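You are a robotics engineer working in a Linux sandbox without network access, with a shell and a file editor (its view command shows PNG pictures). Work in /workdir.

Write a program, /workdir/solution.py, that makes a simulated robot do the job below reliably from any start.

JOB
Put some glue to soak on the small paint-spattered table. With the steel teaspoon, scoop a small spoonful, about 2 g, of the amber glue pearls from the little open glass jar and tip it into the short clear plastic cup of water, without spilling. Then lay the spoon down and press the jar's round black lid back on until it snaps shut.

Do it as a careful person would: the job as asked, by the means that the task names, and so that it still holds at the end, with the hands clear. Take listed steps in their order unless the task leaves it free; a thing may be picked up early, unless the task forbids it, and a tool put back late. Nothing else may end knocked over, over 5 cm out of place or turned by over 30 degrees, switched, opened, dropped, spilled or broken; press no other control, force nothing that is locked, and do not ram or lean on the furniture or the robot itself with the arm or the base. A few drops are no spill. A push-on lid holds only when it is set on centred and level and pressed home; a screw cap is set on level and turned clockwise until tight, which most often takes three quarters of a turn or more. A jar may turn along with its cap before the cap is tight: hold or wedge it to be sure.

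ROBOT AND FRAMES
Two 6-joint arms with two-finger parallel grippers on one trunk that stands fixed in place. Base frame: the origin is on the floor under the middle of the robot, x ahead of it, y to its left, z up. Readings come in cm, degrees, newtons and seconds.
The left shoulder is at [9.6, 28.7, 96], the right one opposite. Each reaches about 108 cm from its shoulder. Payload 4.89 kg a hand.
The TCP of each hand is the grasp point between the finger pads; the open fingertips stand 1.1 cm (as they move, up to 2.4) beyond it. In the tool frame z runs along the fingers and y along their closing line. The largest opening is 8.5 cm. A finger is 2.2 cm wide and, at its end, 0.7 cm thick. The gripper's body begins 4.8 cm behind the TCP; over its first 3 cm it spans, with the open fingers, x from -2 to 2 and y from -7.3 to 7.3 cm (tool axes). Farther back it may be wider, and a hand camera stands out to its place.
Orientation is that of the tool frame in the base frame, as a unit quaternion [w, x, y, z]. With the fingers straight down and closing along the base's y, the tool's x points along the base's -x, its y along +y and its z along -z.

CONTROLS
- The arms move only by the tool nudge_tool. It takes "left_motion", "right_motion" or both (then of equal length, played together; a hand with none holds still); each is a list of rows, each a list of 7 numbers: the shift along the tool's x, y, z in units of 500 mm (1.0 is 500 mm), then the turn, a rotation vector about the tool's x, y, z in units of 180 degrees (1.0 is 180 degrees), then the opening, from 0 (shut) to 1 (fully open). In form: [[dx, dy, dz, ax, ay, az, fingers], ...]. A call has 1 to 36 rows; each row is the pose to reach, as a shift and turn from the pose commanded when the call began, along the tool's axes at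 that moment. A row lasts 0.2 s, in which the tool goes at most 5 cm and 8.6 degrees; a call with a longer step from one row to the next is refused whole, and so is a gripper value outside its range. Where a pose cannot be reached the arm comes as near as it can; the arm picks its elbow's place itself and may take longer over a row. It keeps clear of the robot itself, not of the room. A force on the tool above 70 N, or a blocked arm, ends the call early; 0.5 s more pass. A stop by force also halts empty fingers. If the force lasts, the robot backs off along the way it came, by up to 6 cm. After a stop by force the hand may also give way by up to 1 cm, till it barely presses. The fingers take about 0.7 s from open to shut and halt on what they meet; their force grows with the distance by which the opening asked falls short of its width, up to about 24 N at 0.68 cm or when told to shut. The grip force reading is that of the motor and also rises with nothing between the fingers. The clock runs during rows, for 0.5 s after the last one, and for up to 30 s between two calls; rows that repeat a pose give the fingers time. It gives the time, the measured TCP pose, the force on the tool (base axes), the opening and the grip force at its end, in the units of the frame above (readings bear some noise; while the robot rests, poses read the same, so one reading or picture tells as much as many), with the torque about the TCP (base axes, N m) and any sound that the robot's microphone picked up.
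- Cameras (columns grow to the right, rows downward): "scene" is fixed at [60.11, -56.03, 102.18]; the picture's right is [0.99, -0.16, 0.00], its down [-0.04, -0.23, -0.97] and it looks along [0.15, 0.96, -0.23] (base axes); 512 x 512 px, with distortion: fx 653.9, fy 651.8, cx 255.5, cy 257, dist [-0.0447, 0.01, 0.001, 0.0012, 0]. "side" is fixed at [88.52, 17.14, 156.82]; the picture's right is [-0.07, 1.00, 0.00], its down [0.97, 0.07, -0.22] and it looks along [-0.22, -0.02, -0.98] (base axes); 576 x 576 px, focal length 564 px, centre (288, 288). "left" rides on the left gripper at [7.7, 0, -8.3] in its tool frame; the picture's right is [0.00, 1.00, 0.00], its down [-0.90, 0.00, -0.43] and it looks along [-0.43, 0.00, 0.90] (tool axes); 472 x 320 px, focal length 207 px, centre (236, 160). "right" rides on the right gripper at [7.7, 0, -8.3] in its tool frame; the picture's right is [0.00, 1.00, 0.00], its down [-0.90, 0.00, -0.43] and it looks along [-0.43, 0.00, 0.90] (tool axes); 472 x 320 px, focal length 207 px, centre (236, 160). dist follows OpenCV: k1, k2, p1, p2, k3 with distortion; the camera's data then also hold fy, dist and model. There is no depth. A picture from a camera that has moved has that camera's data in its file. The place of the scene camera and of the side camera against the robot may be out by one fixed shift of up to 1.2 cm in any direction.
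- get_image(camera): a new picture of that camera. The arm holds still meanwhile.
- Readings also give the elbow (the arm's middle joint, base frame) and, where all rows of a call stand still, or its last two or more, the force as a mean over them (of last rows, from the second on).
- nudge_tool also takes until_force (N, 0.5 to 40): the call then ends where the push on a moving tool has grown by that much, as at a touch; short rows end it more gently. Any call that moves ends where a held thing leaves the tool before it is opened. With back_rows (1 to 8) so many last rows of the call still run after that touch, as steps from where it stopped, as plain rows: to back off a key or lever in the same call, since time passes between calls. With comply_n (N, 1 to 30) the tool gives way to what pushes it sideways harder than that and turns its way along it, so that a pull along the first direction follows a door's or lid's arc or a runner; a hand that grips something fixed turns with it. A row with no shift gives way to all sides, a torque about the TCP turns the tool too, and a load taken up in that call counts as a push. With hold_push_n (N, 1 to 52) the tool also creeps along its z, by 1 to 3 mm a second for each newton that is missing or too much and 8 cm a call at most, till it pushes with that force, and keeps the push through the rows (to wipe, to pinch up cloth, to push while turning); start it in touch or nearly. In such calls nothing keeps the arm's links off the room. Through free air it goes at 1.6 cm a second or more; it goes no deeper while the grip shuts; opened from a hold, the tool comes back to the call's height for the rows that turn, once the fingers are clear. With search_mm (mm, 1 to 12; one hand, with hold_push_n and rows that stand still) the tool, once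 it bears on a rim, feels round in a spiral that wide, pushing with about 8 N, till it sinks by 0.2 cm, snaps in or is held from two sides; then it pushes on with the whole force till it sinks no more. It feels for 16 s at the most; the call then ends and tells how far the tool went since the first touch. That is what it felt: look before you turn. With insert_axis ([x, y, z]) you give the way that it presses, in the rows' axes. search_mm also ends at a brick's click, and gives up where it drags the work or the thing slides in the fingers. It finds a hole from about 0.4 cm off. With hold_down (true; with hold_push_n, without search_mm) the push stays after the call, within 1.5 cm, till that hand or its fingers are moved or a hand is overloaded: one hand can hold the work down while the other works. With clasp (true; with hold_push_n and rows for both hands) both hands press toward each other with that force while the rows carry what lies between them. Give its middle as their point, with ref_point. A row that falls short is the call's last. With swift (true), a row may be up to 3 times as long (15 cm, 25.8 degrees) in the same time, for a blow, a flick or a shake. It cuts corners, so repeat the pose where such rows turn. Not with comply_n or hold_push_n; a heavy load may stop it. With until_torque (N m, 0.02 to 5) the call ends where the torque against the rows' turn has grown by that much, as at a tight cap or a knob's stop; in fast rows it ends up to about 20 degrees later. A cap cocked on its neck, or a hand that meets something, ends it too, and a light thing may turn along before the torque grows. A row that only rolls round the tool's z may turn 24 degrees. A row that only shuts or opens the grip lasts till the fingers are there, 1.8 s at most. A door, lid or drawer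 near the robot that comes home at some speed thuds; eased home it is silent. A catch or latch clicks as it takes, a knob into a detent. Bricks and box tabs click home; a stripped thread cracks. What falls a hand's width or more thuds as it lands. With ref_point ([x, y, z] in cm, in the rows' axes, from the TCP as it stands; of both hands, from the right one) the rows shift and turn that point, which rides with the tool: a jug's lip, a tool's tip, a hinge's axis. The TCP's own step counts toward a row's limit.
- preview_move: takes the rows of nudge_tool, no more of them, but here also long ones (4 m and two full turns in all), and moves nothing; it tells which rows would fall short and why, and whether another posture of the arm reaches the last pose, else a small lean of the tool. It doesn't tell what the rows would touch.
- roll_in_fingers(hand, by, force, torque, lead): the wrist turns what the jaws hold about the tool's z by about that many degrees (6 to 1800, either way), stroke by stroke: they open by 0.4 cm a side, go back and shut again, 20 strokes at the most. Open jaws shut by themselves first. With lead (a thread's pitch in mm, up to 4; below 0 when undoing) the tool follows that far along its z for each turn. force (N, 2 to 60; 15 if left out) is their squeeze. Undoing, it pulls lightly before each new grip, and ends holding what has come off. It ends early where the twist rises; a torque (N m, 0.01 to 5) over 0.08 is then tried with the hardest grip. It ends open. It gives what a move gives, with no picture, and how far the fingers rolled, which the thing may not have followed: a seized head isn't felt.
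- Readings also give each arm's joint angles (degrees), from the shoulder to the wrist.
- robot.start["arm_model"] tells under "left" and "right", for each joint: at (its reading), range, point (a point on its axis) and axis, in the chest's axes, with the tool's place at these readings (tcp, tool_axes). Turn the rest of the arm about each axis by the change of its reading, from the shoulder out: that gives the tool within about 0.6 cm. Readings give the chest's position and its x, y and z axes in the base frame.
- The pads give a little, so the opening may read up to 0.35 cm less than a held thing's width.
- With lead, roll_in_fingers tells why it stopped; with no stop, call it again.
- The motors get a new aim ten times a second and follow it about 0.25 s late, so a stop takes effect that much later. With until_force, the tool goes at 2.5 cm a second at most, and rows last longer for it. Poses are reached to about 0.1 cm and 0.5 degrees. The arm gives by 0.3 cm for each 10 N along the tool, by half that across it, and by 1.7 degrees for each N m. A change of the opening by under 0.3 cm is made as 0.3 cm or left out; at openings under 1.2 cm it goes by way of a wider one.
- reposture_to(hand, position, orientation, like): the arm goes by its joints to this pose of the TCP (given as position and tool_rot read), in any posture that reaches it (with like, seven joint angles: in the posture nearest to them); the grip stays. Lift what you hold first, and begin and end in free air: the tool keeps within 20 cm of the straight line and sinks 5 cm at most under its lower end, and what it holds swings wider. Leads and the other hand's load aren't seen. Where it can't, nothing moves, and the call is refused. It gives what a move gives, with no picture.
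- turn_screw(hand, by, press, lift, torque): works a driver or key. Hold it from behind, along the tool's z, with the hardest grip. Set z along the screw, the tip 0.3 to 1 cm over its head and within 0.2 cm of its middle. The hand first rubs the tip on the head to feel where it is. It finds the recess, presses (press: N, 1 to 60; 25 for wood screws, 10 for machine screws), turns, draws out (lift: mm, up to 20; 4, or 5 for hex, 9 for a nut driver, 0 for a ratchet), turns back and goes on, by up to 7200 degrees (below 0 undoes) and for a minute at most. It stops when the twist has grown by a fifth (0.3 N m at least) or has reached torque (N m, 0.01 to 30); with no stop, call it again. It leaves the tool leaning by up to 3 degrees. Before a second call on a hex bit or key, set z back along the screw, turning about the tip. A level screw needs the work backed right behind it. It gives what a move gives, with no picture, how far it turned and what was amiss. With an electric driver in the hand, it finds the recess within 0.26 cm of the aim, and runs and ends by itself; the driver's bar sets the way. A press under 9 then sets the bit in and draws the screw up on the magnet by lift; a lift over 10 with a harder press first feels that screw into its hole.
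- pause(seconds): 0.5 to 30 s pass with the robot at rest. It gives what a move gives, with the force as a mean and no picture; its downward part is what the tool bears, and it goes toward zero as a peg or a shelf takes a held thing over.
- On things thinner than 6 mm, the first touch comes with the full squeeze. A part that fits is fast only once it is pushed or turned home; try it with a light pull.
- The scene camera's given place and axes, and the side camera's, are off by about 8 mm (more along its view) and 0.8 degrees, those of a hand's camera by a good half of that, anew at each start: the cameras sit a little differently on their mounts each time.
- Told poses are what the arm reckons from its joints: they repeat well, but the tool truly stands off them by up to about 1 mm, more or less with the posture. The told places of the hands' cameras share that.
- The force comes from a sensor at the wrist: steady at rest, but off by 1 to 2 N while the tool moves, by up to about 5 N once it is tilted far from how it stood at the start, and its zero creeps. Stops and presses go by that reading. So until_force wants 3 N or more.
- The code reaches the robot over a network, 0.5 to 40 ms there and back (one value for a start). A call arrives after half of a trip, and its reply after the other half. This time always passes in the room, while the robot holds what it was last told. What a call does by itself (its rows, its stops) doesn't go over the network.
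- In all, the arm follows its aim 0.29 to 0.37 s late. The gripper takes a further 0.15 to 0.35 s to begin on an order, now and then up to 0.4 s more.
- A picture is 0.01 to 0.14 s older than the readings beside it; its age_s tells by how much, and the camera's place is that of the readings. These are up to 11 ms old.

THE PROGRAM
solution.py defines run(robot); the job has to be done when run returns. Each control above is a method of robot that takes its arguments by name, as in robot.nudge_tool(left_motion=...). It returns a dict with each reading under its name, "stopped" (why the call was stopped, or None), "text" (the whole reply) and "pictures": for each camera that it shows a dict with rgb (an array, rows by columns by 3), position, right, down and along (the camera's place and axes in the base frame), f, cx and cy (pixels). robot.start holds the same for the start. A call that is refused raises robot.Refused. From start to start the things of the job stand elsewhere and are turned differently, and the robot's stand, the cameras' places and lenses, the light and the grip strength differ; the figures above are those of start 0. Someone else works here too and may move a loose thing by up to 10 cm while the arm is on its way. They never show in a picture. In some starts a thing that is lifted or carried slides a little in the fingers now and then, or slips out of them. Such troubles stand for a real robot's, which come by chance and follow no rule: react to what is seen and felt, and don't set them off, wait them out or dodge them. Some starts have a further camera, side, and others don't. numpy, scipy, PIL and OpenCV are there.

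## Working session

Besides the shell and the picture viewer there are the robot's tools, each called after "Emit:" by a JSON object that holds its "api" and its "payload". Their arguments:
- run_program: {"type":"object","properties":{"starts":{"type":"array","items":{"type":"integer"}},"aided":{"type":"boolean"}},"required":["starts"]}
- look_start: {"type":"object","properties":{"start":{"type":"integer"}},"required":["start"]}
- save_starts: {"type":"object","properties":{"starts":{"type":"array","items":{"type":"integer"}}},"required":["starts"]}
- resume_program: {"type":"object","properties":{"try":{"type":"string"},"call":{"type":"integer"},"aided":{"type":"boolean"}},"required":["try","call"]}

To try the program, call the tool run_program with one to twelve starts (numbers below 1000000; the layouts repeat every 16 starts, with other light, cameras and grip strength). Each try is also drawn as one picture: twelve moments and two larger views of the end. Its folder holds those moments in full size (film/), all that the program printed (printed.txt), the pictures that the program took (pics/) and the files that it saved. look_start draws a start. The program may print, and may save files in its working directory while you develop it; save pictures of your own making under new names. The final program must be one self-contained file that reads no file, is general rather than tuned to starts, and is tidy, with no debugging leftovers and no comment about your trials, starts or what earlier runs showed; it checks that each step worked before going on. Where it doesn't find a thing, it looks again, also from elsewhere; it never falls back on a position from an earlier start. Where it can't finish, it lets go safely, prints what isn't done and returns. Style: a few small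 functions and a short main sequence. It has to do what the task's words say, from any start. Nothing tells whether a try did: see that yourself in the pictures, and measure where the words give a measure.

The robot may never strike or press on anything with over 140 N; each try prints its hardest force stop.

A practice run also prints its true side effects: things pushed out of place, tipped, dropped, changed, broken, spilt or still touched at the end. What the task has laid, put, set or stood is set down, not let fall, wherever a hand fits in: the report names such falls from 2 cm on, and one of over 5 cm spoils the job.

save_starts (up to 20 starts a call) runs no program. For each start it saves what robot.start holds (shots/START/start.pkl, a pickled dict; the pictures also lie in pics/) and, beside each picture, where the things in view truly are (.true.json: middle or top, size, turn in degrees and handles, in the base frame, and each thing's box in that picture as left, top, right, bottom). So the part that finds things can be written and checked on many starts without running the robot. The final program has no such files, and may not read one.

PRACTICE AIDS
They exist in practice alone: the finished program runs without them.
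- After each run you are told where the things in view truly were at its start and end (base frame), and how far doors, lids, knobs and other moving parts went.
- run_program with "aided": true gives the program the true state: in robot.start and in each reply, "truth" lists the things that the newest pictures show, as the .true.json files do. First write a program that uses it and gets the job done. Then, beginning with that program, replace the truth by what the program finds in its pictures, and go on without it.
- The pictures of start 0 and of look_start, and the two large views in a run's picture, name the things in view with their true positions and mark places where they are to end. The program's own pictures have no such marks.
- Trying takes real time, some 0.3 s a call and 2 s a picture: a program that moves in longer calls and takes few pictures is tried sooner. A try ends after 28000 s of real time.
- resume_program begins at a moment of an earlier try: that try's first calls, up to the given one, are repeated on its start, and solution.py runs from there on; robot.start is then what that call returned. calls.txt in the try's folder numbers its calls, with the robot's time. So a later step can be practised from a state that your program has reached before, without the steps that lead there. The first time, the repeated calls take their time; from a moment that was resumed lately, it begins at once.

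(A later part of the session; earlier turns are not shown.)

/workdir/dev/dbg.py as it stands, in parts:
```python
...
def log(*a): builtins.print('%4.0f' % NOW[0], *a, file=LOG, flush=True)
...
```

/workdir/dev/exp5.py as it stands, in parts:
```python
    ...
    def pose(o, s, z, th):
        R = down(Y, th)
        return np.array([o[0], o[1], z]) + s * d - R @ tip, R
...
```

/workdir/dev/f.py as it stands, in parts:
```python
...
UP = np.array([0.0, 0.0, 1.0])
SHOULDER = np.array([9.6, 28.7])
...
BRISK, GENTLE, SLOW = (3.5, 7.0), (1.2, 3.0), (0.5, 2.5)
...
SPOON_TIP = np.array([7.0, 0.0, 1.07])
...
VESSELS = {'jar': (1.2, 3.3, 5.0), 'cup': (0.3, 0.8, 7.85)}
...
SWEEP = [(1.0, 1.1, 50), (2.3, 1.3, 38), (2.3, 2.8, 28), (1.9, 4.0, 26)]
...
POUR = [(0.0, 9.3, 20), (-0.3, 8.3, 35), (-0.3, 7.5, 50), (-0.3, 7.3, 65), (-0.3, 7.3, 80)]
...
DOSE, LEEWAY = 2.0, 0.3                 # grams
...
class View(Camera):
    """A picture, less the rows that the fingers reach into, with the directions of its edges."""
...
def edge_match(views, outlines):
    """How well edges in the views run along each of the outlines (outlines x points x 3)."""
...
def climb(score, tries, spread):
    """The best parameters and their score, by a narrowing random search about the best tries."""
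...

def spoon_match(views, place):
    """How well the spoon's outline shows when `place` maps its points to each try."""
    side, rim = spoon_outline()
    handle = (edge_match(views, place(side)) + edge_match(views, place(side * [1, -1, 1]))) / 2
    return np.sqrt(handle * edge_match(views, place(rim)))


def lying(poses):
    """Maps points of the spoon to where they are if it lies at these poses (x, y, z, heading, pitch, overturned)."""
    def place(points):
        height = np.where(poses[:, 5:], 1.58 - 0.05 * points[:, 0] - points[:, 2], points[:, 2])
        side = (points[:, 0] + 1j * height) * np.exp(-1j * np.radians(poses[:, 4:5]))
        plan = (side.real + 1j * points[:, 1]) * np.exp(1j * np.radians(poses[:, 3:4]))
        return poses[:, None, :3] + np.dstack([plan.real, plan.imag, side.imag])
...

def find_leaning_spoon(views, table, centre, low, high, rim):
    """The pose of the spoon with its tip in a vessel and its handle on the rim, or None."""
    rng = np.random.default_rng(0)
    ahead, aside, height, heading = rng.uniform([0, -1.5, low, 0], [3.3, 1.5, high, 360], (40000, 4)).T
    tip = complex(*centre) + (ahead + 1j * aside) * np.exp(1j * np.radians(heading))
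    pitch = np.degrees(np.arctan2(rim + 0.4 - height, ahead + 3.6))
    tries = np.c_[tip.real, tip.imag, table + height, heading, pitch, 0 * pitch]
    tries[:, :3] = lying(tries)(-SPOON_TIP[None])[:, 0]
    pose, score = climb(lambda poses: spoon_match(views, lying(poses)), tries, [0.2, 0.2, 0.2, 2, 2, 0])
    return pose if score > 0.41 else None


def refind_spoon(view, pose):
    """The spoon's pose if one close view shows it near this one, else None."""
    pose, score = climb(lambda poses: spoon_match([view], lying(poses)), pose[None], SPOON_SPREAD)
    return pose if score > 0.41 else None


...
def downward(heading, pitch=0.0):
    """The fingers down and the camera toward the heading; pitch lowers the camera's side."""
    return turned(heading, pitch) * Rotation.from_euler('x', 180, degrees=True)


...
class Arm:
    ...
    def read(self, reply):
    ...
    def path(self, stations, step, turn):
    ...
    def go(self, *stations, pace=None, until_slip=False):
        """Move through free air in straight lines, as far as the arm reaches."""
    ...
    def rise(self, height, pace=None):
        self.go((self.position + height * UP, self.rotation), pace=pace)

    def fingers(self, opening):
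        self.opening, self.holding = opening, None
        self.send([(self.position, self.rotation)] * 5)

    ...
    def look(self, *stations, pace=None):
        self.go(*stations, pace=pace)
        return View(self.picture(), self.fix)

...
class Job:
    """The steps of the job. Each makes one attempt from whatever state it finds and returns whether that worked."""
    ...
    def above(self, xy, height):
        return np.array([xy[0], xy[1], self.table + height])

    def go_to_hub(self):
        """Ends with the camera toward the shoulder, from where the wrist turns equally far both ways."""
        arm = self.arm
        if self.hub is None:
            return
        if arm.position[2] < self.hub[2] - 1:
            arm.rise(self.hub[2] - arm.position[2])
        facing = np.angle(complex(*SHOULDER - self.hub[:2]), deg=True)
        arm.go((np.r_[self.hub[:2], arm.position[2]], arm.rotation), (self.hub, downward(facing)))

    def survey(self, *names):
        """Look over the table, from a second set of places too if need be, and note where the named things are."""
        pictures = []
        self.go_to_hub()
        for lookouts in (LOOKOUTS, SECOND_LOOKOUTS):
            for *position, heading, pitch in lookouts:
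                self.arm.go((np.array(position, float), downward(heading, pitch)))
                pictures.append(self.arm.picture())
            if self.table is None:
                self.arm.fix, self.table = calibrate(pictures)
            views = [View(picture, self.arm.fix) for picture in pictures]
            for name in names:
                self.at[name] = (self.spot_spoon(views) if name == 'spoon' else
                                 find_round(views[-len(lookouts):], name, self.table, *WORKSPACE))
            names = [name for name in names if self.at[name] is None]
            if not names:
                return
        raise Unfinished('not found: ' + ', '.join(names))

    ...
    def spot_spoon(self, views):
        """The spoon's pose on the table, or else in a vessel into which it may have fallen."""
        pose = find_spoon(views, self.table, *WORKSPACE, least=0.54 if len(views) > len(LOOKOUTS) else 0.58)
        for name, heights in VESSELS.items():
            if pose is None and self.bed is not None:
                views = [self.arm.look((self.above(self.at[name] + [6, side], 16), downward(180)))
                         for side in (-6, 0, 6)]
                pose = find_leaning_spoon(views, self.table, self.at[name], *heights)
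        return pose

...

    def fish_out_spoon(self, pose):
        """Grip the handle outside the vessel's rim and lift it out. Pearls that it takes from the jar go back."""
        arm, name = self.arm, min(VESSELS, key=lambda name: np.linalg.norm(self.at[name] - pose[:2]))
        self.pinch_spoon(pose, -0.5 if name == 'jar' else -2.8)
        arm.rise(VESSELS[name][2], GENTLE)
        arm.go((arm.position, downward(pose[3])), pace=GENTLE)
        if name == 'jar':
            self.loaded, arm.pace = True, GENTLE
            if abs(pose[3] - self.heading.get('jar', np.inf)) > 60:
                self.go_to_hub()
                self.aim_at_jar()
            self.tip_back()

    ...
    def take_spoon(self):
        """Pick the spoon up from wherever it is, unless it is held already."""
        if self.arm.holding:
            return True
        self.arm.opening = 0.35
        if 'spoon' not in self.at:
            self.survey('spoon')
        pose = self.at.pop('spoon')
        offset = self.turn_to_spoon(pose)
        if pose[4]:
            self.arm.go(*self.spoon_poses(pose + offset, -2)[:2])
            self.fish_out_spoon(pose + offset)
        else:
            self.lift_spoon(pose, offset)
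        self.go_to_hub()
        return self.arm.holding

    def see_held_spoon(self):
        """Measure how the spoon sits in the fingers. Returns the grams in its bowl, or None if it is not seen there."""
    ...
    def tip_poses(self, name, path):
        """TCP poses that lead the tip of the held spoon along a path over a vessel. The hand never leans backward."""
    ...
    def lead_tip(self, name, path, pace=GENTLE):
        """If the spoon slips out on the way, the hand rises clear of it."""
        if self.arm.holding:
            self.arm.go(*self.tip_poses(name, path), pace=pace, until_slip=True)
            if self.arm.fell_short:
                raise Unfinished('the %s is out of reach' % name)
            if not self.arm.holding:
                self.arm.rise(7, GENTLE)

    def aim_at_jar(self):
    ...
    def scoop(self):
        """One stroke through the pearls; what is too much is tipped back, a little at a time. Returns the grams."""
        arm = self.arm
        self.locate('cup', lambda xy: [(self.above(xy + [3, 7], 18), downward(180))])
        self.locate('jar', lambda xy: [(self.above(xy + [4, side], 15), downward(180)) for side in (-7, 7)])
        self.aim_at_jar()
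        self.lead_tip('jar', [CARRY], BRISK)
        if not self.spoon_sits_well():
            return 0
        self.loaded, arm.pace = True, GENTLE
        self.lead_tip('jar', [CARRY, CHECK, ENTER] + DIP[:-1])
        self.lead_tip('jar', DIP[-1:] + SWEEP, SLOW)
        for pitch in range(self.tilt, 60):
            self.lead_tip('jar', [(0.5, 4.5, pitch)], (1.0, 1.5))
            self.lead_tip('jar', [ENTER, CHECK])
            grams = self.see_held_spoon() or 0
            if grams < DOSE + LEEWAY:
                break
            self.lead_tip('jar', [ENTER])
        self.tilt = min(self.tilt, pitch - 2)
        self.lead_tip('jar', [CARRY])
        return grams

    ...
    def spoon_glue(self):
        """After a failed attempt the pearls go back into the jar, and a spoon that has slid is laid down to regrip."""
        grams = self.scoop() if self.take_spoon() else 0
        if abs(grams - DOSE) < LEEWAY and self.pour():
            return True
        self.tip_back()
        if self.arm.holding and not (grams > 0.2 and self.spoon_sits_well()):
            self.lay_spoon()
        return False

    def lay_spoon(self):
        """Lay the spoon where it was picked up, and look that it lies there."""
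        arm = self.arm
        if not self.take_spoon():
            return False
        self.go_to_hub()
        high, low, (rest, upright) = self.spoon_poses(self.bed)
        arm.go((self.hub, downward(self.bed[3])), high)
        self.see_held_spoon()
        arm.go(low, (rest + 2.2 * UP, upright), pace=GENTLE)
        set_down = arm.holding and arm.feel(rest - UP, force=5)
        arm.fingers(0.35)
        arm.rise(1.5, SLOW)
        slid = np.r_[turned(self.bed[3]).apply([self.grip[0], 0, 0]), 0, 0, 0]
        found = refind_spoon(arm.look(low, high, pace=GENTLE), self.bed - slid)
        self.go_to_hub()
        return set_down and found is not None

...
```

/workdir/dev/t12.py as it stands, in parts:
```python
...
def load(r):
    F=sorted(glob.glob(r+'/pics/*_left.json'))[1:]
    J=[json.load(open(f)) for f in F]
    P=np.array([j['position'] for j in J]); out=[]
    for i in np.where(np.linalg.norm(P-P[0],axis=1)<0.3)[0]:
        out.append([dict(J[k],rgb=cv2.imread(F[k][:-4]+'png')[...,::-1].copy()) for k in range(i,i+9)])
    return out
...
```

```bash
cd /workdir && python - <<'E'
s=open('dev/f.py').read()
def rep(a,b):
    global s
    assert s.count(a)==1,(s.count(a),a)
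    s=s.replace(a,b)
rep('''def spoon_match(views, place):
    """How well the spoon's outline shows when `place` maps its points to each try."""
''','''def spoon_match(views, place, bowl=0.5):
    """How well the spoon's outline shows when `place` maps its points to each try; `bowl` is that part's weight."""
''')
rep("    return np.sqrt(handle * edge_match(views, place(rim)))\n","    return handle ** (1 - bowl) * edge_match(views, place(rim)) ** bowl\n")
rep('''spoon_match(views, lying(poses)), tries, [0.2, 0.2, 0.2, 2, 2, 0])
    return pose if score > 0.41 else None''','''spoon_match(views, lying(poses), bowl=0.25), tries, [0.2, 0.2, 0.2, 2, 2, 0])
    return pose if score > 0.44 else None''')
rep('''                views = [self.arm.look((self.above(self.at[name] + [6, side], 16), downward(180)))
                         for side in (-6, 0, 6)]
''','''                views = [self.arm.look((self.above(self.at[name] + step, 16), downward(180)))
                         for step in ([3, 5], [8, 5], [8, -5], [3, -5])]
''')
rep('''        """Pick the spoon up from wherever it is, unless it is held already."""''','''        """Pick the spoon up from wherever it is. Only a grip taken on the table is fit for scooping."""''')
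rep('''        self.go_to_hub()
        return self.arm.holding
''','''        self.go_to_hub()
        return self.arm.holding and not pose[4]
''')
rep('''        if not self.take_spoon():
            return False
        self.go_to_hub()
''','''        self.take_spoon()
        if not arm.holding:
            return False
        self.go_to_hub()
''')
open('dev/f.py','w').write(s)
E
cat > dev/t17.py <<'E'
import sys,pickle; sys.path.insert(0,'dev')
from f import *
import f
D=pickle.load(open('dev/L.pkl','rb'))
S,fix,table,at=pickle.load(open('runs/048_start97/s.pkl','rb')); D.append(('048','cup',at['cup'],S[:3],fix,table))
c=f.climb; R=[]
def cl(*a): r=c(*a); R.append(r); return r
f.climb=cl
for r,name,ctr,s,fix,table in D:
    views=[View(p,fix) for p in s]
    f.find_leaning_spoon(views,table,ctr,*VESSELS[name]); p,sc=R[-1]
    print(r[-6:],name,'%.2f %s %3.0f %2.0f'%(sc,np.round(lying(p[None])(np.array([[0,0,.7]]))[0,0],1),p[3],p[4]),flush=True)
E
python dev/t17.py
```

```text
start1 jar 0.29 [74.1 16.1 72.6]  70 27
start1 cup 0.61 [78.4 12.3 72.1] 182 58
start2 jar 0.69 [70.8 22.6 70.8] 216 21
start3 jar 0.31 [68.7 16.  71.7] 124 25
start3 cup 0.68 [70.2 11.  71.7] 176 58
start5 jar 0.23 [76.2 24.3 70.9] 292 28
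start5 cup 0.82 [75.  10.8 72. ] 172 59
start6 jar 0.72 [75.6 21.5 71. ] 179 28
start7 jar 0.24 [76.7 26.1 71. ] 306 17
start7 cup 0.47 [73.7 13.  73.2] 208 64
start7 jar 0.24 [75.7 27.5 72.4] 303 30
start7 cup 0.48 [73.2 12.8 72.4] 214 69
start8 jar 0.37 [68.3 16.5 71.9]  55 20
start8 cup 0.63 [72.3 13.4 71.7] 185 56
048 cup 0.62 [76.  10.7 72.4] 104 55
```

```bash
cd /workdir && python - <<'E'
s=open('dev/f.py').read()
def rep(a,b):
    global s
    assert s.count(a)==1,(s.count(a),a)
    s=s.replace(a,b)
a=s.index('def find_leaning_spoon'); b=s.index('def refind_spoon')
s=s[:a]+'''def find_leaning_spoon(views, table, places):
    """The pose of the spoon with its tip in one of the vessels and its handle on the rim, or None."""
    x, y, low, high, rim = np.repeat([[*places[name], *VESSELS[name]] for name in VESSELS], 25000, axis=0).T
    rng = np.random.default_rng(0)
    height, (ahead, aside, heading) = rng.uniform(low, high), rng.uniform([0, -1.5, 0], [3.3, 1.5, 360], (len(x), 3)).T
    tip = x + 1j * y + (ahead + 1j * aside) * np.exp(1j * np.radians(heading))
    pitch = np.degrees(np.arctan2(rim + 0.4 - height, ahead + 3.6))
    tries = np.c_[tip.real, tip.imag, table + height, heading, pitch, 0 * pitch]
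    tries[:, :3] = lying(tries)(-SPOON_TIP[None])[:, 0]
    pose, score = climb(lambda poses: spoon_match(views, lying(poses), bowl=0.25), tries, [0.2, 0.2, 0.2, 2, 2, 0])
    return pose if score > 0.4 else None


'''+s[b:]
a=s.index("        for name, heights in VESSELS.items():"); b=s.index("        return pose\n\n    def spoon_poses")
s=s[:a]+'''        if pose is None and self.bed is not None:
            views = [self.arm.look((self.above(self.at[name] + step, 16), downward(180)))
                     for name in VESSELS for step in ([3, 5], [8, 0], [5, -5])]
            pose = find_leaning_spoon(views, self.table, self.at)
'''+s[b:]
rep('''        """If the spoon slips out on the way, the hand rises clear of it."""
''','')
rep('''            if not self.arm.holding:
                self.arm.rise(7, GENTLE)
''','')
a=s.index("    def go_to_hub"); b=s.index("    def survey")
s=s[:a]+'''    def go_to_hub(self, raised=0):
        """Ends with the camera toward the shoulder, from where the wrist turns equally far both ways."""
        if self.hub is None:
            return
        arm, hub = self.arm, self.hub + raised * UP
        if arm.position[2] < hub[2] - 1:
            arm.rise(hub[2] - arm.position[2])
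        facing = np.angle(complex(*SHOULDER - hub[:2]), deg=True)
        arm.go((np.r_[hub[:2], arm.position[2]], arm.rotation), (hub, downward(facing)))

'''+s[b:]
rep('''        pictures = []
        self.go_to_hub()
''','''        pictures = []
        self.go_to_hub(raised=7)
''')
rep('''        grams = self.see_held_spoon()
        if grams is None or abs(grams - DOSE) > 1.5 * LEEWAY:
''','''        grams = self.see_held_spoon()
        if not self.arm.holding:    # a spoon that fell into the cup took its load along
            self.survey('spoon')
            return self.at['spoon'][4] > 0 and self.nearest_vessel(self.at['spoon']) == 'cup'
        if grams is None or abs(grams - DOSE) > 1.5 * LEEWAY:
''')
rep('''    def fish_out_spoon(self, pose):''','''    def nearest_vessel(self, pose):
        return min(VESSELS, key=lambda name: np.linalg.norm(self.at[name] - pose[:2]))

    def fish_out_spoon(self, pose):''')
rep("min(VESSELS, key=lambda name: np.linalg.norm(self.at[name] - pose[:2]))\n        self.pinch","self.nearest_vessel(pose)\n        self.pinch")
rep('''        self.arm.opening = 0.35
        if 'spoon' not in self.at:''','''        self.arm.opening, self.arm.pace, self.loaded = 0.35, BRISK, False
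        if 'spoon' not in self.at:''')
open('dev/f.py','w').write(s)
E
awk 'length>120{print FILENAME": "FNR}' dev/f.py
cat > dev/e24.py <<'E'

_lead = Job.lead_tip; _see = Job.see_held_spoon; DONE = []
def drop(arm):
    DONE.append(1); arm.fingers(0.3); arm.rise(4); arm.fingers(0); log('LET GO', PLAN, arm.width)
def _lt(self, name, path, pace=GENTLE):
    k = PLAN
    hit = (k < 3 and path is POUR) or (k == 3 and path[-1] == SWEEP[-1])
    if hit and not DONE and self.arm.holding:
        self.arm.go(*self.tip_poses(name, path[:2 * k + 1] if k < 3 else path[:3]), pace=pace)
        return drop(self.arm)
    _lead(self, name, path, pace)
def _se(self):
    if PLAN == 4 and not DONE and 'cup' in self.heading: drop(self.arm)
    if PLAN == 5 and not DONE and self.loaded: drop(self.arm)
    return _see(self)
Job.lead_tip = _lt; Job.see_held_spoon = _se
_run2 = run
def run(robot):
    global PLAN
    PLAN = int(abs(robot.start['left_position'][0] * 100 + robot.start['left_position'][1] * 100)) % 6
    PLAN = [4, 0, 4, 3, 1, 5][PLAN]
    log('PLAN', PLAN)
    _run2(robot)
E
cat dev/f.py dev/dbg.py dev/e24.py > solution.py
```

```text
(no output)
```

Emit:
{"api": "run_program", "payload": {"starts": [9,10,11,12,13,14,15,16], "aided": true}}

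```text
start 9: the program ran to its end; ended at 476 s after 304 calls; force stops 0; side effects: none; picture: runs/051_start9/film.png
truly, at the start (base frame, cm): teaspoon middle [88.1, 32.9, 67.1], turned -132.0 degrees; glue pearls jar middle [75.0, 22.0, 68.5], turned -90.0 degrees; plastic water cup middle [75.7, 11.1, 69.9], turned -141.0 degrees; square-headed lily slat middle [55.6, 65.9, 98.2], turned 0.0 degrees; pale lily slat middle [64.1, 65.9, 98.1], turned 0.0 degrees; coppered lily slat middle [47.5, 65.9, 97.9], turned 0.0 degrees; grape slat middle [72.9, 65.9, 98.0], turned 0.0 degrees; paint rag middle [73.3, 45.6, 67.9], its own corners [[65.0, 44.1, 65.7], [78.7, 41.1, 66.4], [81.0, 46.0, 66.4], [68.0, 49.4, 66.1]], 36% lying open; water lily slat middle [39.5, 65.9, 97.9], turned 0.0 degrees; rinsing mug middle [81.0, 52.4, 69.6], turned 135.0 degrees; plastic palette middle [84.3, 37.0, 66.2], turned -90.0 degrees
truly, at the end (base frame, cm): teaspoon middle [87.0, 31.4, 67.1], turned -129.0 degrees; glue pearls jar middle [75.0, 22.0, 68.5], turned -90.0 degrees; plastic water cup middle [76.0, 11.1, 69.9], turned -141.0 degrees; glue pearls lid middle [75.0, 22.0, 70.8], turned -118.0 degrees; plastic palette middle [84.8, 36.6, 66.2], turned -90.0 degrees; paint rag middle [73.4, 45.5, 67.9], its own corners [[65.2, 43.5, 65.7], [78.8, 41.2, 66.4], [81.0, 46.0, 66.4], [68.0, 49.4, 66.1]], 36% lying open; rinsing mug middle [81.0, 52.4, 69.6], turned 135.0 degrees; fine brush middle [95.9, 17.7, 66.2], turned 94.0 degrees; fine brush middle [103.0, 37.3, 84.9], turned 77.0 degrees; dark blue pot lid middle [104.6, 33.3, 73.6], turned -92.0 degrees; green earth pot lid middle [104.6, 25.6, 73.6], turned -88.0 degrees; dark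 blue paint pot middle [104.6, 33.3, 70.6], turned -92.0 degrees; fine brush middle [97.8, 15.4, 66.4], turned 87.0 degrees; green earth paint pot middle [104.6, 25.6, 70.6], turned -88.0 degrees; picture card middle [103.8, 41.8, 84.5], turned -90.0 degrees; wicker basket middle [104.2, 41.1, 79.2], turned -88.0 degrees
About 2.1 g of pearls tipped into the cup.

start 10: the program ran to its end; ended at 324 s after 176 calls; force stops 0; side effects: none; picture: runs/051_start10/film.png
truly, at the start (base frame, cm): teaspoon middle [80.5, 37.1, 67.1], turned 99.0 degrees; glue pearls jar middle [70.0, 22.0, 68.5], turned -90.0 degrees; plastic water cup middle [72.6, 11.6, 69.9], turned -32.0 degrees; square-headed lily slat middle [50.6, 65.9, 98.2], turned 0.0 degrees; pale lily slat middle [59.1, 65.9, 98.1], turned 0.0 degrees; coppered lily slat middle [42.5, 65.9, 97.9], turned 0.0 degrees; grape slat middle [67.9, 65.9, 98.0], turned 0.0 degrees; paint rag middle [68.3, 45.6, 67.9], its own corners [[60.0, 44.1, 65.7], [73.7, 41.1, 66.4], [76.0, 46.0, 66.4], [63.0, 49.4, 66.1]], 36% lying open; rinsing mug middle [76.0, 52.4, 69.6], turned 135.0 degrees; plastic palette middle [79.3, 37.0, 66.2], turned -90.0 degrees; fine brush middle [98.0, 37.3, 84.9], turned 77.0 degrees
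truly, at the end (base frame, cm): teaspoon middle [80.0, 39.8, 66.9], turned 100.0 degrees; glue pearls jar middle [69.8, 22.0, 68.5], turned -86.0 degrees; plastic water cup middle [72.5, 11.6, 69.9], turned -32.0 degrees; plastic palette middle [79.7, 37.0, 66.2], turned -90.0 degrees; glue pearls lid middle [69.8, 22.0, 70.8], turned -115.0 degrees; paint rag middle [68.4, 45.6, 67.9], its own corners [[60.1, 43.9, 65.7], [73.8, 41.4, 66.4], [76.0, 46.0, 66.4], [63.0, 49.4, 66.1]], 36% lying open; rinsing mug middle [76.0, 52.4, 69.6], turned 135.0 degrees; fine brush middle [98.0, 37.3, 84.9], turned 77.0 degrees; picture card middle [98.8, 41.8, 84.5], turned -90.0 degrees; dark blue pot lid middle [99.6, 33.3, 73.6], turned -92.0 degrees; red pot lid middle [99.6, 39.2, 73.6], turned -89.0 degrees; wicker basket middle [99.2, 41.1, 79.2], turned -88.0 degrees; dark blue paint pot middle [99.6, 33.3, 70.6], turned -92.0 degrees; red paint pot middle [99.6, 39.2, 70.6], turned -89.0 degrees; fine brush middle [90.9, 17.7, 66.2], turned 94.0 degrees; white pot lid middle [99.6, 45.2, 73.6], turned -91.0 degrees

start 11: the program ran to its end; ended at 361 s after 207 calls; force stops 0; side effects: none; picture: runs/051_start11/film.png
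truly, at the start (base frame, cm): teaspoon middle [94.4, 38.7, 67.1], turned -13.0 degrees; glue pearls jar middle [90.0, 9.7, 68.5], turned 21.0 degrees; plastic water cup middle [76.1, 12.7, 69.9], turned 4.0 degrees; square-headed lily slat middle [60.6, 65.9, 98.2], turned 0.0 degrees; pale lily slat middle [69.1, 65.9, 98.1], turned 0.0 degrees; coppered lily slat middle [52.5, 65.9, 97.9], turned 0.0 degrees; grape slat middle [77.9, 65.9, 98.0], turned 0.0 degrees; water lily slat middle [44.5, 65.9, 97.9], turned 0.0 degrees; laurel slat middle [36.8, 65.8, 97.6], turned 0.0 degrees; paint rag middle [78.3, 45.6, 67.9], its own corners [[70.0, 44.1, 65.7], [83.7, 41.1, 66.4], [86.0, 46.0, 66.4], [73.0, 49.4, 66.1]], 36% lying open; silvered olive slat middle [29.0, 65.8, 97.5], turned 0.0 degrees; rinsing mug middle [86.0, 52.4, 69.6], turned 135.0 degrees; plastic palette middle [89.3, 37.0, 66.2], turned -90.0 degrees
truly, at the end (base frame, cm): teaspoon middle [99.3, 37.8, 66.9], turned -15.0 degrees; glue pearls jar middle [89.8, 9.9, 68.5], turned 20.0 degrees; plastic water cup middle [76.1, 12.7, 69.9], turned 4.0 degrees; plastic palette middle [89.3, 37.0, 66.2], turned -90.0 degrees; paint rag middle [78.3, 45.6, 67.9], its own corners [[70.0, 44.1, 65.7], [83.6, 41.1, 66.4], [86.0, 46.0, 66.4], [73.0, 49.4, 66.1]], 36% lying open; rinsing mug middle [86.0, 52.4, 69.6], turned 135.0 degrees; fine brush middle [108.0, 37.3, 84.9], turned 77.0 degrees; picture card middle [108.8, 41.8, 84.5], turned -90.0 degrees; dark blue pot lid middle [109.6, 33.3, 73.6], turned -92.0 degrees; wicker basket middle [109.2, 41.1, 79.2], turned -88.0 degrees; red paint pot middle [109.6, 39.2, 70.6], turned -89.0 degrees; dark blue paint pot middle [109.6, 33.3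, 70.6], turned -92.0 degrees; green earth pot lid middle [109.6, 25.6, 73.6], turned -88.0 degrees; white paint pot middle [109.6, 45.2, 70.6], turned -91.0 degrees; fine brush middle [100.9, 17.7, 66.2], turned 94.0 degrees; green earth paint pot middle [109.6, 25.6, 70.6], turned -88.0 degrees

start 12: the program ran to its end; ended at 368 s after 209 calls; force stops 0; side effects: none; picture: runs/051_start12/film.png
truly, at the start (base frame, cm): teaspoon middle [88.4, 36.6, 67.1], turned 56.0 degrees; glue pearls jar middle [70.3, 22.6, 68.5], turned -30.0 degrees; plastic water cup middle [74.4, 11.2, 69.9], turned -74.0 degrees; square-headed lily slat middle [55.6, 65.9, 98.2], turned 0.0 degrees; pale lily slat middle [64.1, 65.9, 98.1], turned 0.0 degrees; paint rag middle [73.3, 45.6, 67.9], its own corners [[65.0, 44.1, 65.7], [78.7, 41.1, 66.4], [81.0, 46.0, 66.4], [68.0, 49.4, 66.1]], 36% lying open; coppered lily slat middle [47.5, 65.9, 97.9], turned 0.0 degrees; grape slat middle [72.9, 65.9, 98.0], turned 0.0 degrees; rinsing mug middle [81.0, 52.4, 69.6], turned 135.0 degrees; plastic palette middle [84.3, 37.0, 66.2], turned -90.0 degrees; chrome maulstick middle [93.0, -1.2, 59.1], turned -90.0 degrees; glue pearls lid middle [88.0, 19.0, 66.6], turned -90.0 degrees; fine brush middle [103.0, 37.3, 84.9], turned 77.0 degrees
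truly, at the end (base frame, cm): teaspoon middle [89.8, 38.5, 67.1], turned 55.0 degrees; glue pearls jar middle [70.4, 22.4, 68.5], turned -30.0 degrees; plastic water cup middle [74.6, 11.1, 69.9], turned -74.0 degrees; plastic palette middle [84.5, 36.8, 66.2], turned -90.0 degrees; paint rag middle [73.4, 45.5, 67.9], its own corners [[65.1, 44.0, 65.7], [78.7, 41.2, 66.4], [81.0, 46.0, 66.4], [68.0, 49.4, 66.1]], 36% lying open; glue pearls lid middle [70.4, 22.4, 70.8], turned -100.0 degrees; rinsing mug middle [81.0, 52.4, 69.6], turned 135.0 degrees; fine brush middle [103.0, 37.3, 84.9], turned 77.0 degrees; picture card middle [103.8, 41.8, 84.5], turned -90.0 degrees; fine brush middle [95.9, 17.7, 66.2], turned 94.0 degrees; wicker basket middle [104.2, 41.1, 79.2], turned -88.0 degrees; dark blue paint pot middle [104.6, 33.3, 70.6], turned -92.0 degrees; red paint pot middle [104.6, 39.2, 70.6], turned -89.0 degrees; green earth paint pot middle [104.6, 25.6, 70.6], turned -88.0 degrees; fine brush middle [97.8, 15.4, 66.4], turned 87.0 degrees; fine brush middle [99.3, 14.9, 66.3], turned 87.0 degrees

start 13: the program ran to its end; ended at 713 s after 406 calls; force stops 0; side effects: none; picture: runs/051_start13/film.png
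truly, at the start (base frame, cm): teaspoon middle [88.8, 40.4, 67.1], turned -9.0 degrees; glue pearls jar middle [72.8, 23.4, 68.5], turned 175.0 degrees; plastic water cup middle [77.6, 10.5, 69.9], turned -102.0 degrees; coppered lily slat middle [47.5, 65.9, 97.9], turned 0.0 degrees; square-headed lily slat middle [55.6, 65.9, 98.2], turned 0.0 degrees; water lily slat middle [39.5, 65.9, 97.9], turned 0.0 degrees; pale lily slat middle [64.1, 65.9, 98.1], turned 0.0 degrees; laurel slat middle [31.8, 65.8, 97.6], turned 0.0 degrees; silvered olive slat middle [24.0, 65.8, 97.5], turned 0.0 degrees; grape slat middle [72.9, 65.9, 98.0], turned 0.0 degrees; paint rag middle [73.3, 45.6, 67.9], its own corners [[65.0, 44.1, 65.7], [78.7, 41.1, 66.4], [81.0, 46.0, 66.4], [68.0, 49.4, 66.1]], 36% lying open; olive slat middle [16.3, 65.8, 97.5], turned 0.0 degrees; glue pearls lid middle [88.0, 19.0, 66.6], turned -90.0 degrees
truly, at the end (base frame, cm): teaspoon middle [87.6, 40.8, 67.1], turned -10.0 degrees; glue pearls jar middle [72.7, 23.3, 68.5], turned 173.0 degrees; plastic water cup middle [77.6, 10.5, 69.9], turned -102.0 degrees; plastic palette middle [84.5, 37.0, 66.2], turned -90.0 degrees; paint rag middle [73.3, 45.6, 67.9], its own corners [[65.0, 44.1, 65.7], [78.6, 41.1, 66.4], [81.0, 46.0, 66.4], [68.0, 49.4, 66.1]], 36% lying open; rinsing mug middle [81.0, 52.4, 69.6], turned 135.0 degrees; glue pearls lid middle [72.7, 23.3, 70.8], turned -98.0 degrees; fine brush middle [103.3, 37.4, 84.9], turned 78.0 degrees; picture card middle [104.2, 41.9, 84.5], turned -89.0 degrees; wicker basket middle [104.2, 41.1, 79.2], turned -88.0 degrees; dark blue pot lid middle [104.6, 33.3, 73.6], turned -92.0 degrees; red paint pot middle [104.6, 39.2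, 70.6], turned -89.0 degrees; dark blue paint pot middle [104.6, 33.3, 70.6], turned -92.0 degrees; white paint pot middle [104.6, 45.2, 70.6], turned -91.0 degrees; green earth pot lid middle [104.6, 25.6, 73.6], turned -88.0 degrees; fine brush middle [95.9, 17.7, 66.2], turned 94.0 degrees

start 14: the program ran to its end; ended at 558 s after 335 calls; force stops 0; side effects: none; picture: runs/051_start14/film.png
truly, at the start (base frame, cm): teaspoon middle [85.0, 39.0, 67.1], turned 10.0 degrees; glue pearls jar middle [72.6, 28.1, 68.5], turned 164.0 degrees; plastic water cup middle [80.8, 14.5, 69.9], turned -80.0 degrees; coppered lily slat middle [47.5, 70.9, 97.9], turned 0.0 degrees; square-headed lily slat middle [55.6, 70.9, 98.2], turned 0.0 degrees; water lily slat middle [39.5, 70.9, 97.9], turned 0.0 degrees; pale lily slat middle [64.1, 70.9, 98.1], turned 0.0 degrees; laurel slat middle [31.8, 70.8, 97.6], turned 0.0 degrees; paint rag middle [73.4, 50.6, 67.9], its own corners [[65.0, 49.1, 65.7], [78.7, 46.1, 66.4], [81.0, 51.0, 66.4], [68.0, 54.4, 66.1]], 36% lying open; grape slat middle [72.9, 70.9, 98.0], turned 0.0 degrees; silvered olive slat middle [24.0, 70.8, 97.5], turned 0.0 degrees
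truly, at the end (base frame, cm): teaspoon middle [87.3, 40.0, 67.1], turned 15.0 degrees; glue pearls jar middle [72.3, 28.0, 68.5], turned 167.0 degrees; plastic water cup middle [80.8, 14.6, 69.9], turned -80.0 degrees; glue pearls lid middle [72.3, 28.0, 70.8], turned -90.0 degrees; plastic palette middle [84.7, 42.1, 66.2], turned -90.0 degrees; paint rag middle [73.4, 50.6, 67.9], its own corners [[65.0, 49.0, 65.7], [78.7, 46.2, 66.4], [81.0, 51.0, 66.4], [68.0, 54.4, 66.1]], 35% lying open; rinsing mug middle [81.0, 57.4, 69.6], turned 135.0 degrees; fine brush middle [103.0, 42.3, 84.9], turned 77.0 degrees; fine brush middle [95.9, 22.7, 66.2], turned 94.0 degrees; dark blue pot lid middle [104.6, 38.3, 73.6], turned -92.0 degrees; dark blue paint pot middle [104.6, 38.3, 70.6], turned -92.0 degrees; picture card middle [103.8, 46.8, 84.5], turned -90.0 degrees; wicker basket middle [104.2, 46.1, 79.2], turned -88.0 degrees; red paint pot middle [104.6, 44.2, 70.6], turned -89.0 degrees; fine brush middle [97.8, 20.4, 66.4], turned 87.0 degrees; fine brush middle [99.3, 19.9, 66.3], turned 87.0 degrees

start 15: the program ran to its end; ended at 484 s after 290 calls; force stops 0; side effects: none; picture: runs/051_start15/film.png
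truly, at the start (base frame, cm): teaspoon middle [89.4, 41.7, 67.2], turned -68.0 degrees; glue pearls jar middle [76.4, 24.7, 68.5], turned -157.0 degrees; plastic water cup middle [71.3, 14.1, 69.9], turned 169.0 degrees; square-headed lily slat middle [55.6, 70.9, 98.2], turned 0.0 degrees; coppered lily slat middle [47.5, 70.9, 97.9], turned 0.0 degrees; pale lily slat middle [64.1, 70.9, 98.1], turned 0.0 degrees; water lily slat middle [39.5, 70.9, 97.9], turned 0.0 degrees; grape slat middle [72.9, 70.9, 98.0], turned 0.0 degrees; laurel slat middle [31.8, 70.8, 97.6], turned 0.0 degrees; silvered olive slat middle [24.0, 70.8, 97.5], turned 0.0 degrees; paint rag middle [73.4, 50.6, 67.9], its own corners [[65.0, 49.1, 65.7], [78.7, 46.1, 66.4], [81.0, 51.0, 66.4], [68.0, 54.4, 66.1]], 36% lying open; olive slat middle [16.3, 70.8, 97.5], turned 0.0 degrees; rinsing mug middle [81.0, 57.4, 69.6], turned 135.0 degrees
truly, at the end (base frame, cm): teaspoon middle [89.4, 41.7, 67.2], turned -68.0 degrees; glue pearls jar middle [76.2, 24.6, 68.5], turned -150.0 degrees; plastic water cup middle [71.3, 14.1, 69.9], turned 169.0 degrees; plastic palette middle [84.7, 42.0, 66.2], turned -90.0 degrees; paint rag middle [73.4, 50.6, 67.9], its own corners [[65.1, 49.0, 65.7], [78.8, 46.3, 66.4], [81.0, 51.0, 66.4], [68.0, 54.4, 66.1]], 35% lying open; glue pearls lid middle [76.2, 24.6, 70.8], turned -86.0 degrees; rinsing mug middle [81.0, 57.4, 69.6], turned 135.0 degrees; fine brush middle [103.0, 42.3, 84.9], turned 77.0 degrees; dark blue pot lid middle [104.6, 38.3, 73.6], turned -92.0 degrees; picture card middle [103.8, 46.8, 84.5], turned -90.0 degrees; wicker basket middle [104.2, 46.1, 79.2], turned -88.0 degrees; fine brush middle [95.9, 22.7, 66.2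], turned 94.0 degrees; dark blue paint pot middle [104.6, 38.3, 70.6], turned -92.0 degrees; red paint pot middle [104.6, 44.2, 70.6], turned -89.0 degrees; green earth pot lid middle [104.6, 30.6, 73.6], turned -88.0 degrees; green earth paint pot middle [104.6, 30.6, 70.6], turned -88.0 degrees
About 1.8 g of pearls tipped into the cup.

start 16: the program ran to its end; ended at 299 s after 186 calls; force stops 0; side effects: none; picture: runs/051_start16/film.png
truly, at the start (base frame, cm): teaspoon middle [87.2, 32.5, 67.1], turned 25.0 degrees; glue pearls jar middle [77.7, 21.0, 68.5], turned -48.0 degrees; plastic water cup middle [78.0, 11.0, 69.9], turned -90.0 degrees; coppered lily slat middle [52.5, 65.9, 97.9], turned 0.0 degrees; water lily slat middle [44.5, 65.9, 97.9], turned 0.0 degrees; square-headed lily slat middle [60.6, 65.9, 98.2], turned 0.0 degrees; laurel slat middle [36.8, 65.8, 97.6], turned 0.0 degrees; pale lily slat middle [69.1, 65.9, 98.1], turned 0.0 degrees; grape slat middle [77.9, 65.9, 98.0], turned 0.0 degrees; paint rag middle [78.3, 45.6, 67.9], its own corners [[70.0, 44.1, 65.7], [83.7, 41.1, 66.4], [86.0, 46.0, 66.4], [73.0, 49.4, 66.1]], 36% lying open
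truly, at the end (base frame, cm): teaspoon middle [89.7, 33.6, 67.1], turned 25.0 degrees; glue pearls jar middle [77.6, 21.0, 68.5], turned -50.0 degrees; plastic water cup middle [78.3, 10.9, 69.9], turned -90.0 degrees; glue pearls lid middle [77.6, 21.0, 70.8], turned -119.0 degrees; plastic palette middle [89.4, 36.9, 66.2], turned -90.0 degrees; paint rag middle [78.3, 45.6, 67.9], its own corners [[70.0, 44.0, 65.7], [83.7, 41.1, 66.4], [86.0, 46.0, 66.4], [73.0, 49.4, 66.1]], 36% lying open; rinsing mug middle [86.0, 52.4, 69.6], turned 135.0 degrees; fine brush middle [100.9, 17.7, 66.2], turned 94.0 degrees; dark blue pot lid middle [109.6, 33.3, 73.6], turned -92.0 degrees; green earth pot lid middle [109.6, 25.6, 73.6], turned -88.0 degrees; fine brush middle [102.8, 15.4, 66.4], turned 87.0 degrees; dark blue paint pot middle [109.6, 33.3, 70.6], turned -92.0 degrees; green earth paint pot middle [109.6, 25.6, 70.6], turned -88.0 degrees; picture card middle [108.8, 41.8, 84.5], turned -90.0 degrees; fine brush middle [104.3, 14.9, 66.3], turned 87.0 degrees; violet pot lid middle [109.6, 19.7, 73.6], turned -91.0 degrees
About 1.7 g of pearls tipped into the cup.
```

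```bash
cd /workdir; for s in 9 10 11 12 14 15 16; do echo == $s; grep -E "PLAN|LET GO|SLIP|SHORT|leaning|fish|turn_over|lay_spoon|Not" runs/051_start$s/log.txt | cut -c1-150; done; echo == 13; grep -E "PLAN|LET GO|SLIP|SHORT|leaning|find_spoon|fish|turn_over|level_sp|take_spoon|scoop|pour|lay_spoon|grip spoon|Not" runs/051_start13/log.txt | cut -c1-150
```

```text
== 9
   0 PLAN 1
  60 SLIPPED spoon 0.0 [88.5 34.5 72.3]
 219 lay_spoon -> True w2.99 [79.7 30.8 79.2] TRUE [88.4, 33.1, 67.2] yaw -132.0 tilt 6 mid [-8.77  2.06 11.97]
 333 LET GO 1 0.0
 371   find_leaning_spoon [ 78.4   11.16  71.6  175.37  57.76   0.  ] [0.63]
 401 fish_out_spoon -> None w0.92 [79.  11.2 85.8] TRUE [74.9, 11.4, 84.3] yaw 177.0 tilt 13 mid [ 4.07 -0.1   1.54]
 429 lay_spoon -> True w2.99 [79.7 30.7 79.1] TRUE [87.0, 31.4, 67.1] yaw -129.0 tilt 18 mid [-7.34  0.61 12.01]
== 10
   0 PLAN 4
 123 LET GO 4 0.0
 188   find_leaning_spoon [ 76.43  12.1   73.02 192.19  65.98   0.  ] [0.46]
 220 fish_out_spoon -> None w0.92 [76.2 12.  87.4] TRUE [71.5, 11.0, 86.0] yaw -167.0 tilt 14 mid [4.76 0.01 1.38]
 259 lay_spoon -> True w2.99 [74.4 35.2 79.2] TRUE [80.0, 39.8, 66.9] yaw 100.0 tilt 2 mid [-5.94  4.02 12.27]
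== 11
   0 PLAN 4
  76 SHORT [91.   6.3 81.7]
 161 LET GO 4 0.0
 221 SHORT [93.7 13.8 82.2]
 222 SHORT [93.6 13.3 82.1]
 230   find_leaning_spoon [ 79.93  13.33  72.96 188.33  65.99   0.  ] [0.76]
 260 fish_out_spoon -> None w0.92 [79.7 13.3 87.2] TRUE [74.9, 12.6, 85.8] yaw -171.0 tilt 8 mid [ 4.83 -0.    1.37]
 304 lay_spoon -> True w3.00 [86.5 36.7 79.2] TRUE [99.3, 37.8, 66.9] yaw -15.0 tilt 13 mid [-12.82  -0.32  12.25]
 323 SHORT [94.2 14.1 77.6]
 324 SHORT [94.3 13.9 77.6]
 325 SHORT [94.5 14.1 77.6]
== 12
   0 PLAN 4
 191 LET GO 4 0.0
 254   find_leaning_spoon [ 76.82   9.52  71.61 141.22  57.47   0.  ] [0.63]
 285 fish_out_spoon -> None w0.92 [77.2  9.2 85.9] TRUE [73.9, 11.8, 84.6] yaw 141.0 tilt 1 mid [ 4.27 -0.06  1.28]
 317 lay_spoon -> True w3.00 [78.4 34.7 79.1] TRUE [89.8, 38.5, 67.1] yaw 55.0 tilt 1 mid [-11.73   2.8   12.02]
== 14
   0 PLAN 4
  63 SLIPPED spoon 0.0 [81.  38.5 74.6]
 122 SHORT [79.6 37.7 74.9]
 123 SHORT [80.  37.5 74. ]
 133 SHORT [81.3 37.6 71.1]
 175 lay_spoon -> False w3.00 [79.7 37.2 79.2] TRUE [85.1, 38.2, 67.1] yaw -8.0 tilt 1 mid [-5.49  0.45 12.03]
 236 SLIPPED spoon 0.0 [81.5 38.6 73.2]
 357 LET GO 4 0.0
 421   find_leaning_spoon [ 82.    17.53  72.29 257.72  59.42   0.  ] [0.51]
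 453 fish_out_spoon -> None w0.92 [82.1 17.9 86.6] TRUE [81.1, 13.6, 84.9] yaw -103.0 tilt 7 mid [4.42 0.06 1.67]
 497 lay_spoon -> True w2.96 [79.7 37.1 79.2] TRUE [87.3, 40.0, 67.1] yaw 15.0 tilt 13 mid [-7.93  1.96 12.06]
== 15
   0 PLAN 3
  94 LET GO 3 0.0
 134   find_leaning_spoon [ 81.23  24.47  71.13 179.86  28.24   0.  ] [0.58]
 172 fish_out_spoon -> None w0.84 [83.  24.6 80. ] TRUE [79.9, 24.7, 77.9] yaw 180.0 tilt 19 mid [3.44 0.13 1.37]
 202 lay_spoon -> True w3.00 [79.2 39.4 79. ] TRUE [90.0, 40.5, 67.2] yaw -67.0 tilt 1 mid [-10.87  -0.62  11.76]
 422 lay_spoon -> True w2.91 [79.2 39.5 79. ] TRUE [89.4, 41.7, 67.2] yaw -68.0 tilt 6 mid [-10.38   0.67  11.86]
== 16
   0 PLAN 1
 134 LET GO 1 0.0
 174   find_leaning_spoon [ 80.98  10.49  71.8  178.45  57.18   0.  ] [0.66]
 203 fish_out_spoon -> None w0.92 [81.7 10.4 86. ] TRUE [77.1, 10.6, 84.7] yaw 177.0 tilt 7 mid [4.56 0.06 1.27]
 246 lay_spoon -> True w2.95 [82.  30.4 79.1] TRUE [89.7, 33.6, 67.1] yaw 25.0 tilt 13 mid [-7.68  2.99 12.04]
== 13
   0 PLAN 4
  25   find_spoon [ 88.87  40.52  66.26 351.01   0.     0.  ] [0.94, 0.94, 0.67]
  50   refind_spoon [ 88.87  40.53  66.26 349.99   0.     0.  ] [1.01]
  51   refind_spoon [ 88.88  40.56  66.26 349.77   0.     0.  ] [1.03]
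  58 grip spoon -> True w0.74 [86.7 41.  69. ] TRUE [88.8, 40.6, 67.1] yaw -11.0 tilt 1 mid [1.82 0.05 2.16]
  69 take_spoon -> True w0.74 [79.7 38.5 78.9] TRUE [78.0, 38.2, 76.7] yaw -172.0 tilt 10 mid [ 1.75 -0.04  2.24]
 117 scoop -> 2.2 w0.66 [77.8 23.5 80.4] TRUE [77.2, 23.5, 78.1] yaw -179.0 tilt 16 mid [ 0.64 -0.01  2.26]
 127 LET GO 4 0.0
 175   find_spoon None [0.48, 0.41, 0.48]
 193   find_leaning_spoon [ 81.78   9.96  73.16 171.95  61.57   0.  ] [0.51]
 193 pour -> True w0.00 [82.6  5.6 82. ] TRUE [80.6, 10.1, 73.0] yaw 169.0 tilt 72 mid [1.98 4.5  8.99]
 216 grip spoon -> True w0.90 [81.9  9.9 78. ] TRUE [80.6, 10.0, 73.0] yaw 170.0 tilt 72 mid [ 5.07 -0.08  1.24]
 224 fish_out_spoon -> None w0.90 [82.   9.9 87.4] TRUE [76.9, 10.5, 86.2] yaw 172.0 tilt 14 mid [ 5.14 -0.1   1.21]
 228 take_spoon -> False w0.90 [79.8 38.6 79.1] TRUE [74.7, 37.8, 77.9] yaw -173.0 tilt 15 mid [ 5.14 -0.07  1.18]
 261   refind_spoon None [0.29]
 268 lay_spoon -> False w2.96 [79.7 38.6 79. ] TRUE [92.6, 38.4, 66.9] yaw -15.0 tilt 18 mid [-12.8   -2.06  12.  ]
 292   find_spoon [ 92.94  38.64  66.26 350.96   0.     1.  ] [0.63, 0.52, 0.58]
 308   refind_spoon [ 92.68  38.5   66.26 343.78   0.     1.  ] [0.71]
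 309   refind_spoon [ 92.7   38.46  66.26 344.22   0.     1.  ] [0.7]
 337 turn_over -> None w3.00 [88.  39.9 72.1] TRUE [92.7, 38.6, 66.9] yaw -15.0 tilt 2 mid [-3.91  0.05  5.95]
 341 take_spoon -> None w3.00 [79.8 38.5 79. ] TRUE [92.7, 38.6, 66.9] yaw -15.0 tilt 2 mid [-12.83  -1.71  12.13]
 341 lay_spoon -> False w3.00 [79.8 38.5 79. ] TRUE [92.7, 38.6, 66.9] yaw -15.0 tilt 2 mid [-12.83  -1.71  12.13]
 365   find_spoon [ 92.65  38.88  66.26 350.15   0.     1.  ] [0.68, 0.53, 0.58]
 381   refind_spoon [ 93.01  38.82  66.26 350.98   0.     1.  ] [0.55]
 382   refind_spoon [ 92.76  38.77  66.26 344.15   0.     1.  ] [0.65]
 410 turn_over -> None w3.00 [88.1 40.1 72.2] TRUE [92.7, 38.6, 66.9] yaw -15.0 tilt 4 mid [-3.91 -0.18  6.02]
 414 take_spoon -> None w3.00 [79.8 38.5 79. ] TRUE [92.7, 38.6, 66.9] yaw -15.0 tilt 4 mid [-12.9   -1.61  12.04]
 414 lay_spoon -> False w3.00 [79.8 38.5 79. ] TRUE [92.7, 38.6, 66.9] yaw -15.0 tilt 4 mid [-12.9   -1.61  12.04]
 438   find_spoon [ 92.71  38.83  66.26 350.59   0.     1.  ] [0.68, 0.53, 0.59]
 454   refind_spoon [ 92.78  38.67  66.26 344.42   0.     1.  ] [0.65]
 456   refind_spoon [ 92.77  38.69  66.26 344.2    0.     1.  ] [0.73]
 484 turn_over -> None w3.00 [88.  40.  72.1] TRUE [92.7, 38.6, 66.9] yaw -15.0 tilt 4 mid [-3.94 -0.11  5.98]
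 487 take_spoon -> None w3.00 [79.8 38.5 78.9] TRUE [92.7, 38.6, 66.9] yaw -15.0 tilt 4 mid [-12.76  -1.64  12.09]
 487 lay_spoon -> False w3.00 [79.8 38.5 78.9] TRUE [92.7, 38.6, 66.9] yaw -15.0 tilt 4 mid [-12.76  -1.64  12.09]
 512   find_spoon [ 92.75  38.79  66.26 350.43   0.     1.  ] [0.68, 0.53, 0.57]
 527   refind_spoon [ 92.81  38.72  66.26 344.26   0.     1.  ] [0.68]
 528   refind_spoon [ 92.77  38.68  66.26 344.25   0.     1.  ] [0.74]
 556 turn_over -> None w3.00 [88.1 40.  72.1] TRUE [92.7, 38.5, 66.9] yaw -15.0 tilt 6 mid [-3.95 -0.25  5.93]
 560 take_spoon -> None w3.00 [79.8 38.5 78.9] TRUE [92.7, 38.5, 66.9] yaw -15.0 tilt 6 mid [-12.79  -1.72  12.09]
 560 lay_spoon -> False w3.00 [79.8 38.5 78.9] TRUE [92.7, 38.5, 66.9] yaw -15.0 tilt 6 mid [-12.79  -1.72  12.09]
 584   find_spoon [ 93.58  38.24  66.26 342.34   0.     0.  ] [0.64, 0.53, 0.57]
 598   refind_spoon [ 92.4   38.6   66.26 345.21   0.     0.  ] [0.65]
 600   refind_spoon [ 92.36  38.58  66.26 345.24   0.     0.  ] [0.69]
 607 level_spoon -> None w0.00 [86.2 40.2 71.1] TRUE [92.6, 38.5, 66.9] yaw -15.0 tilt 3 mid [4.81 0.03 6.16]
 609   refind_spoon [ 92.89  38.57  66.26 347.28   0.     0.  ] [0.58]
 610   refind_spoon [ 92.33  38.57  66.26 345.81   0.     0.  ] [0.63]
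 617 grip spoon -> True w0.82 [90.2 39.1 69. ] TRUE [92.6, 38.5, 66.9] yaw -15.0 tilt 4 mid [2.1  0.01 2.41]
 628 take_spoon -> True w0.70 [79.8 38.6 79. ] TRUE [78.4, 38.4, 76.6] yaw -172.0 tilt 15 mid [ 1.39 -0.01  2.36]
 652   refind_spoon [ 87.63  40.93  66.26 348.77   0.     0.  ] [1.25]
 659 lay_spoon -> True w3.00 [79.8 38.5 79. ] TRUE [87.6, 40.8, 67.1] yaw -10.0 tilt 3 mid [-8.14  1.21 11.82]
```

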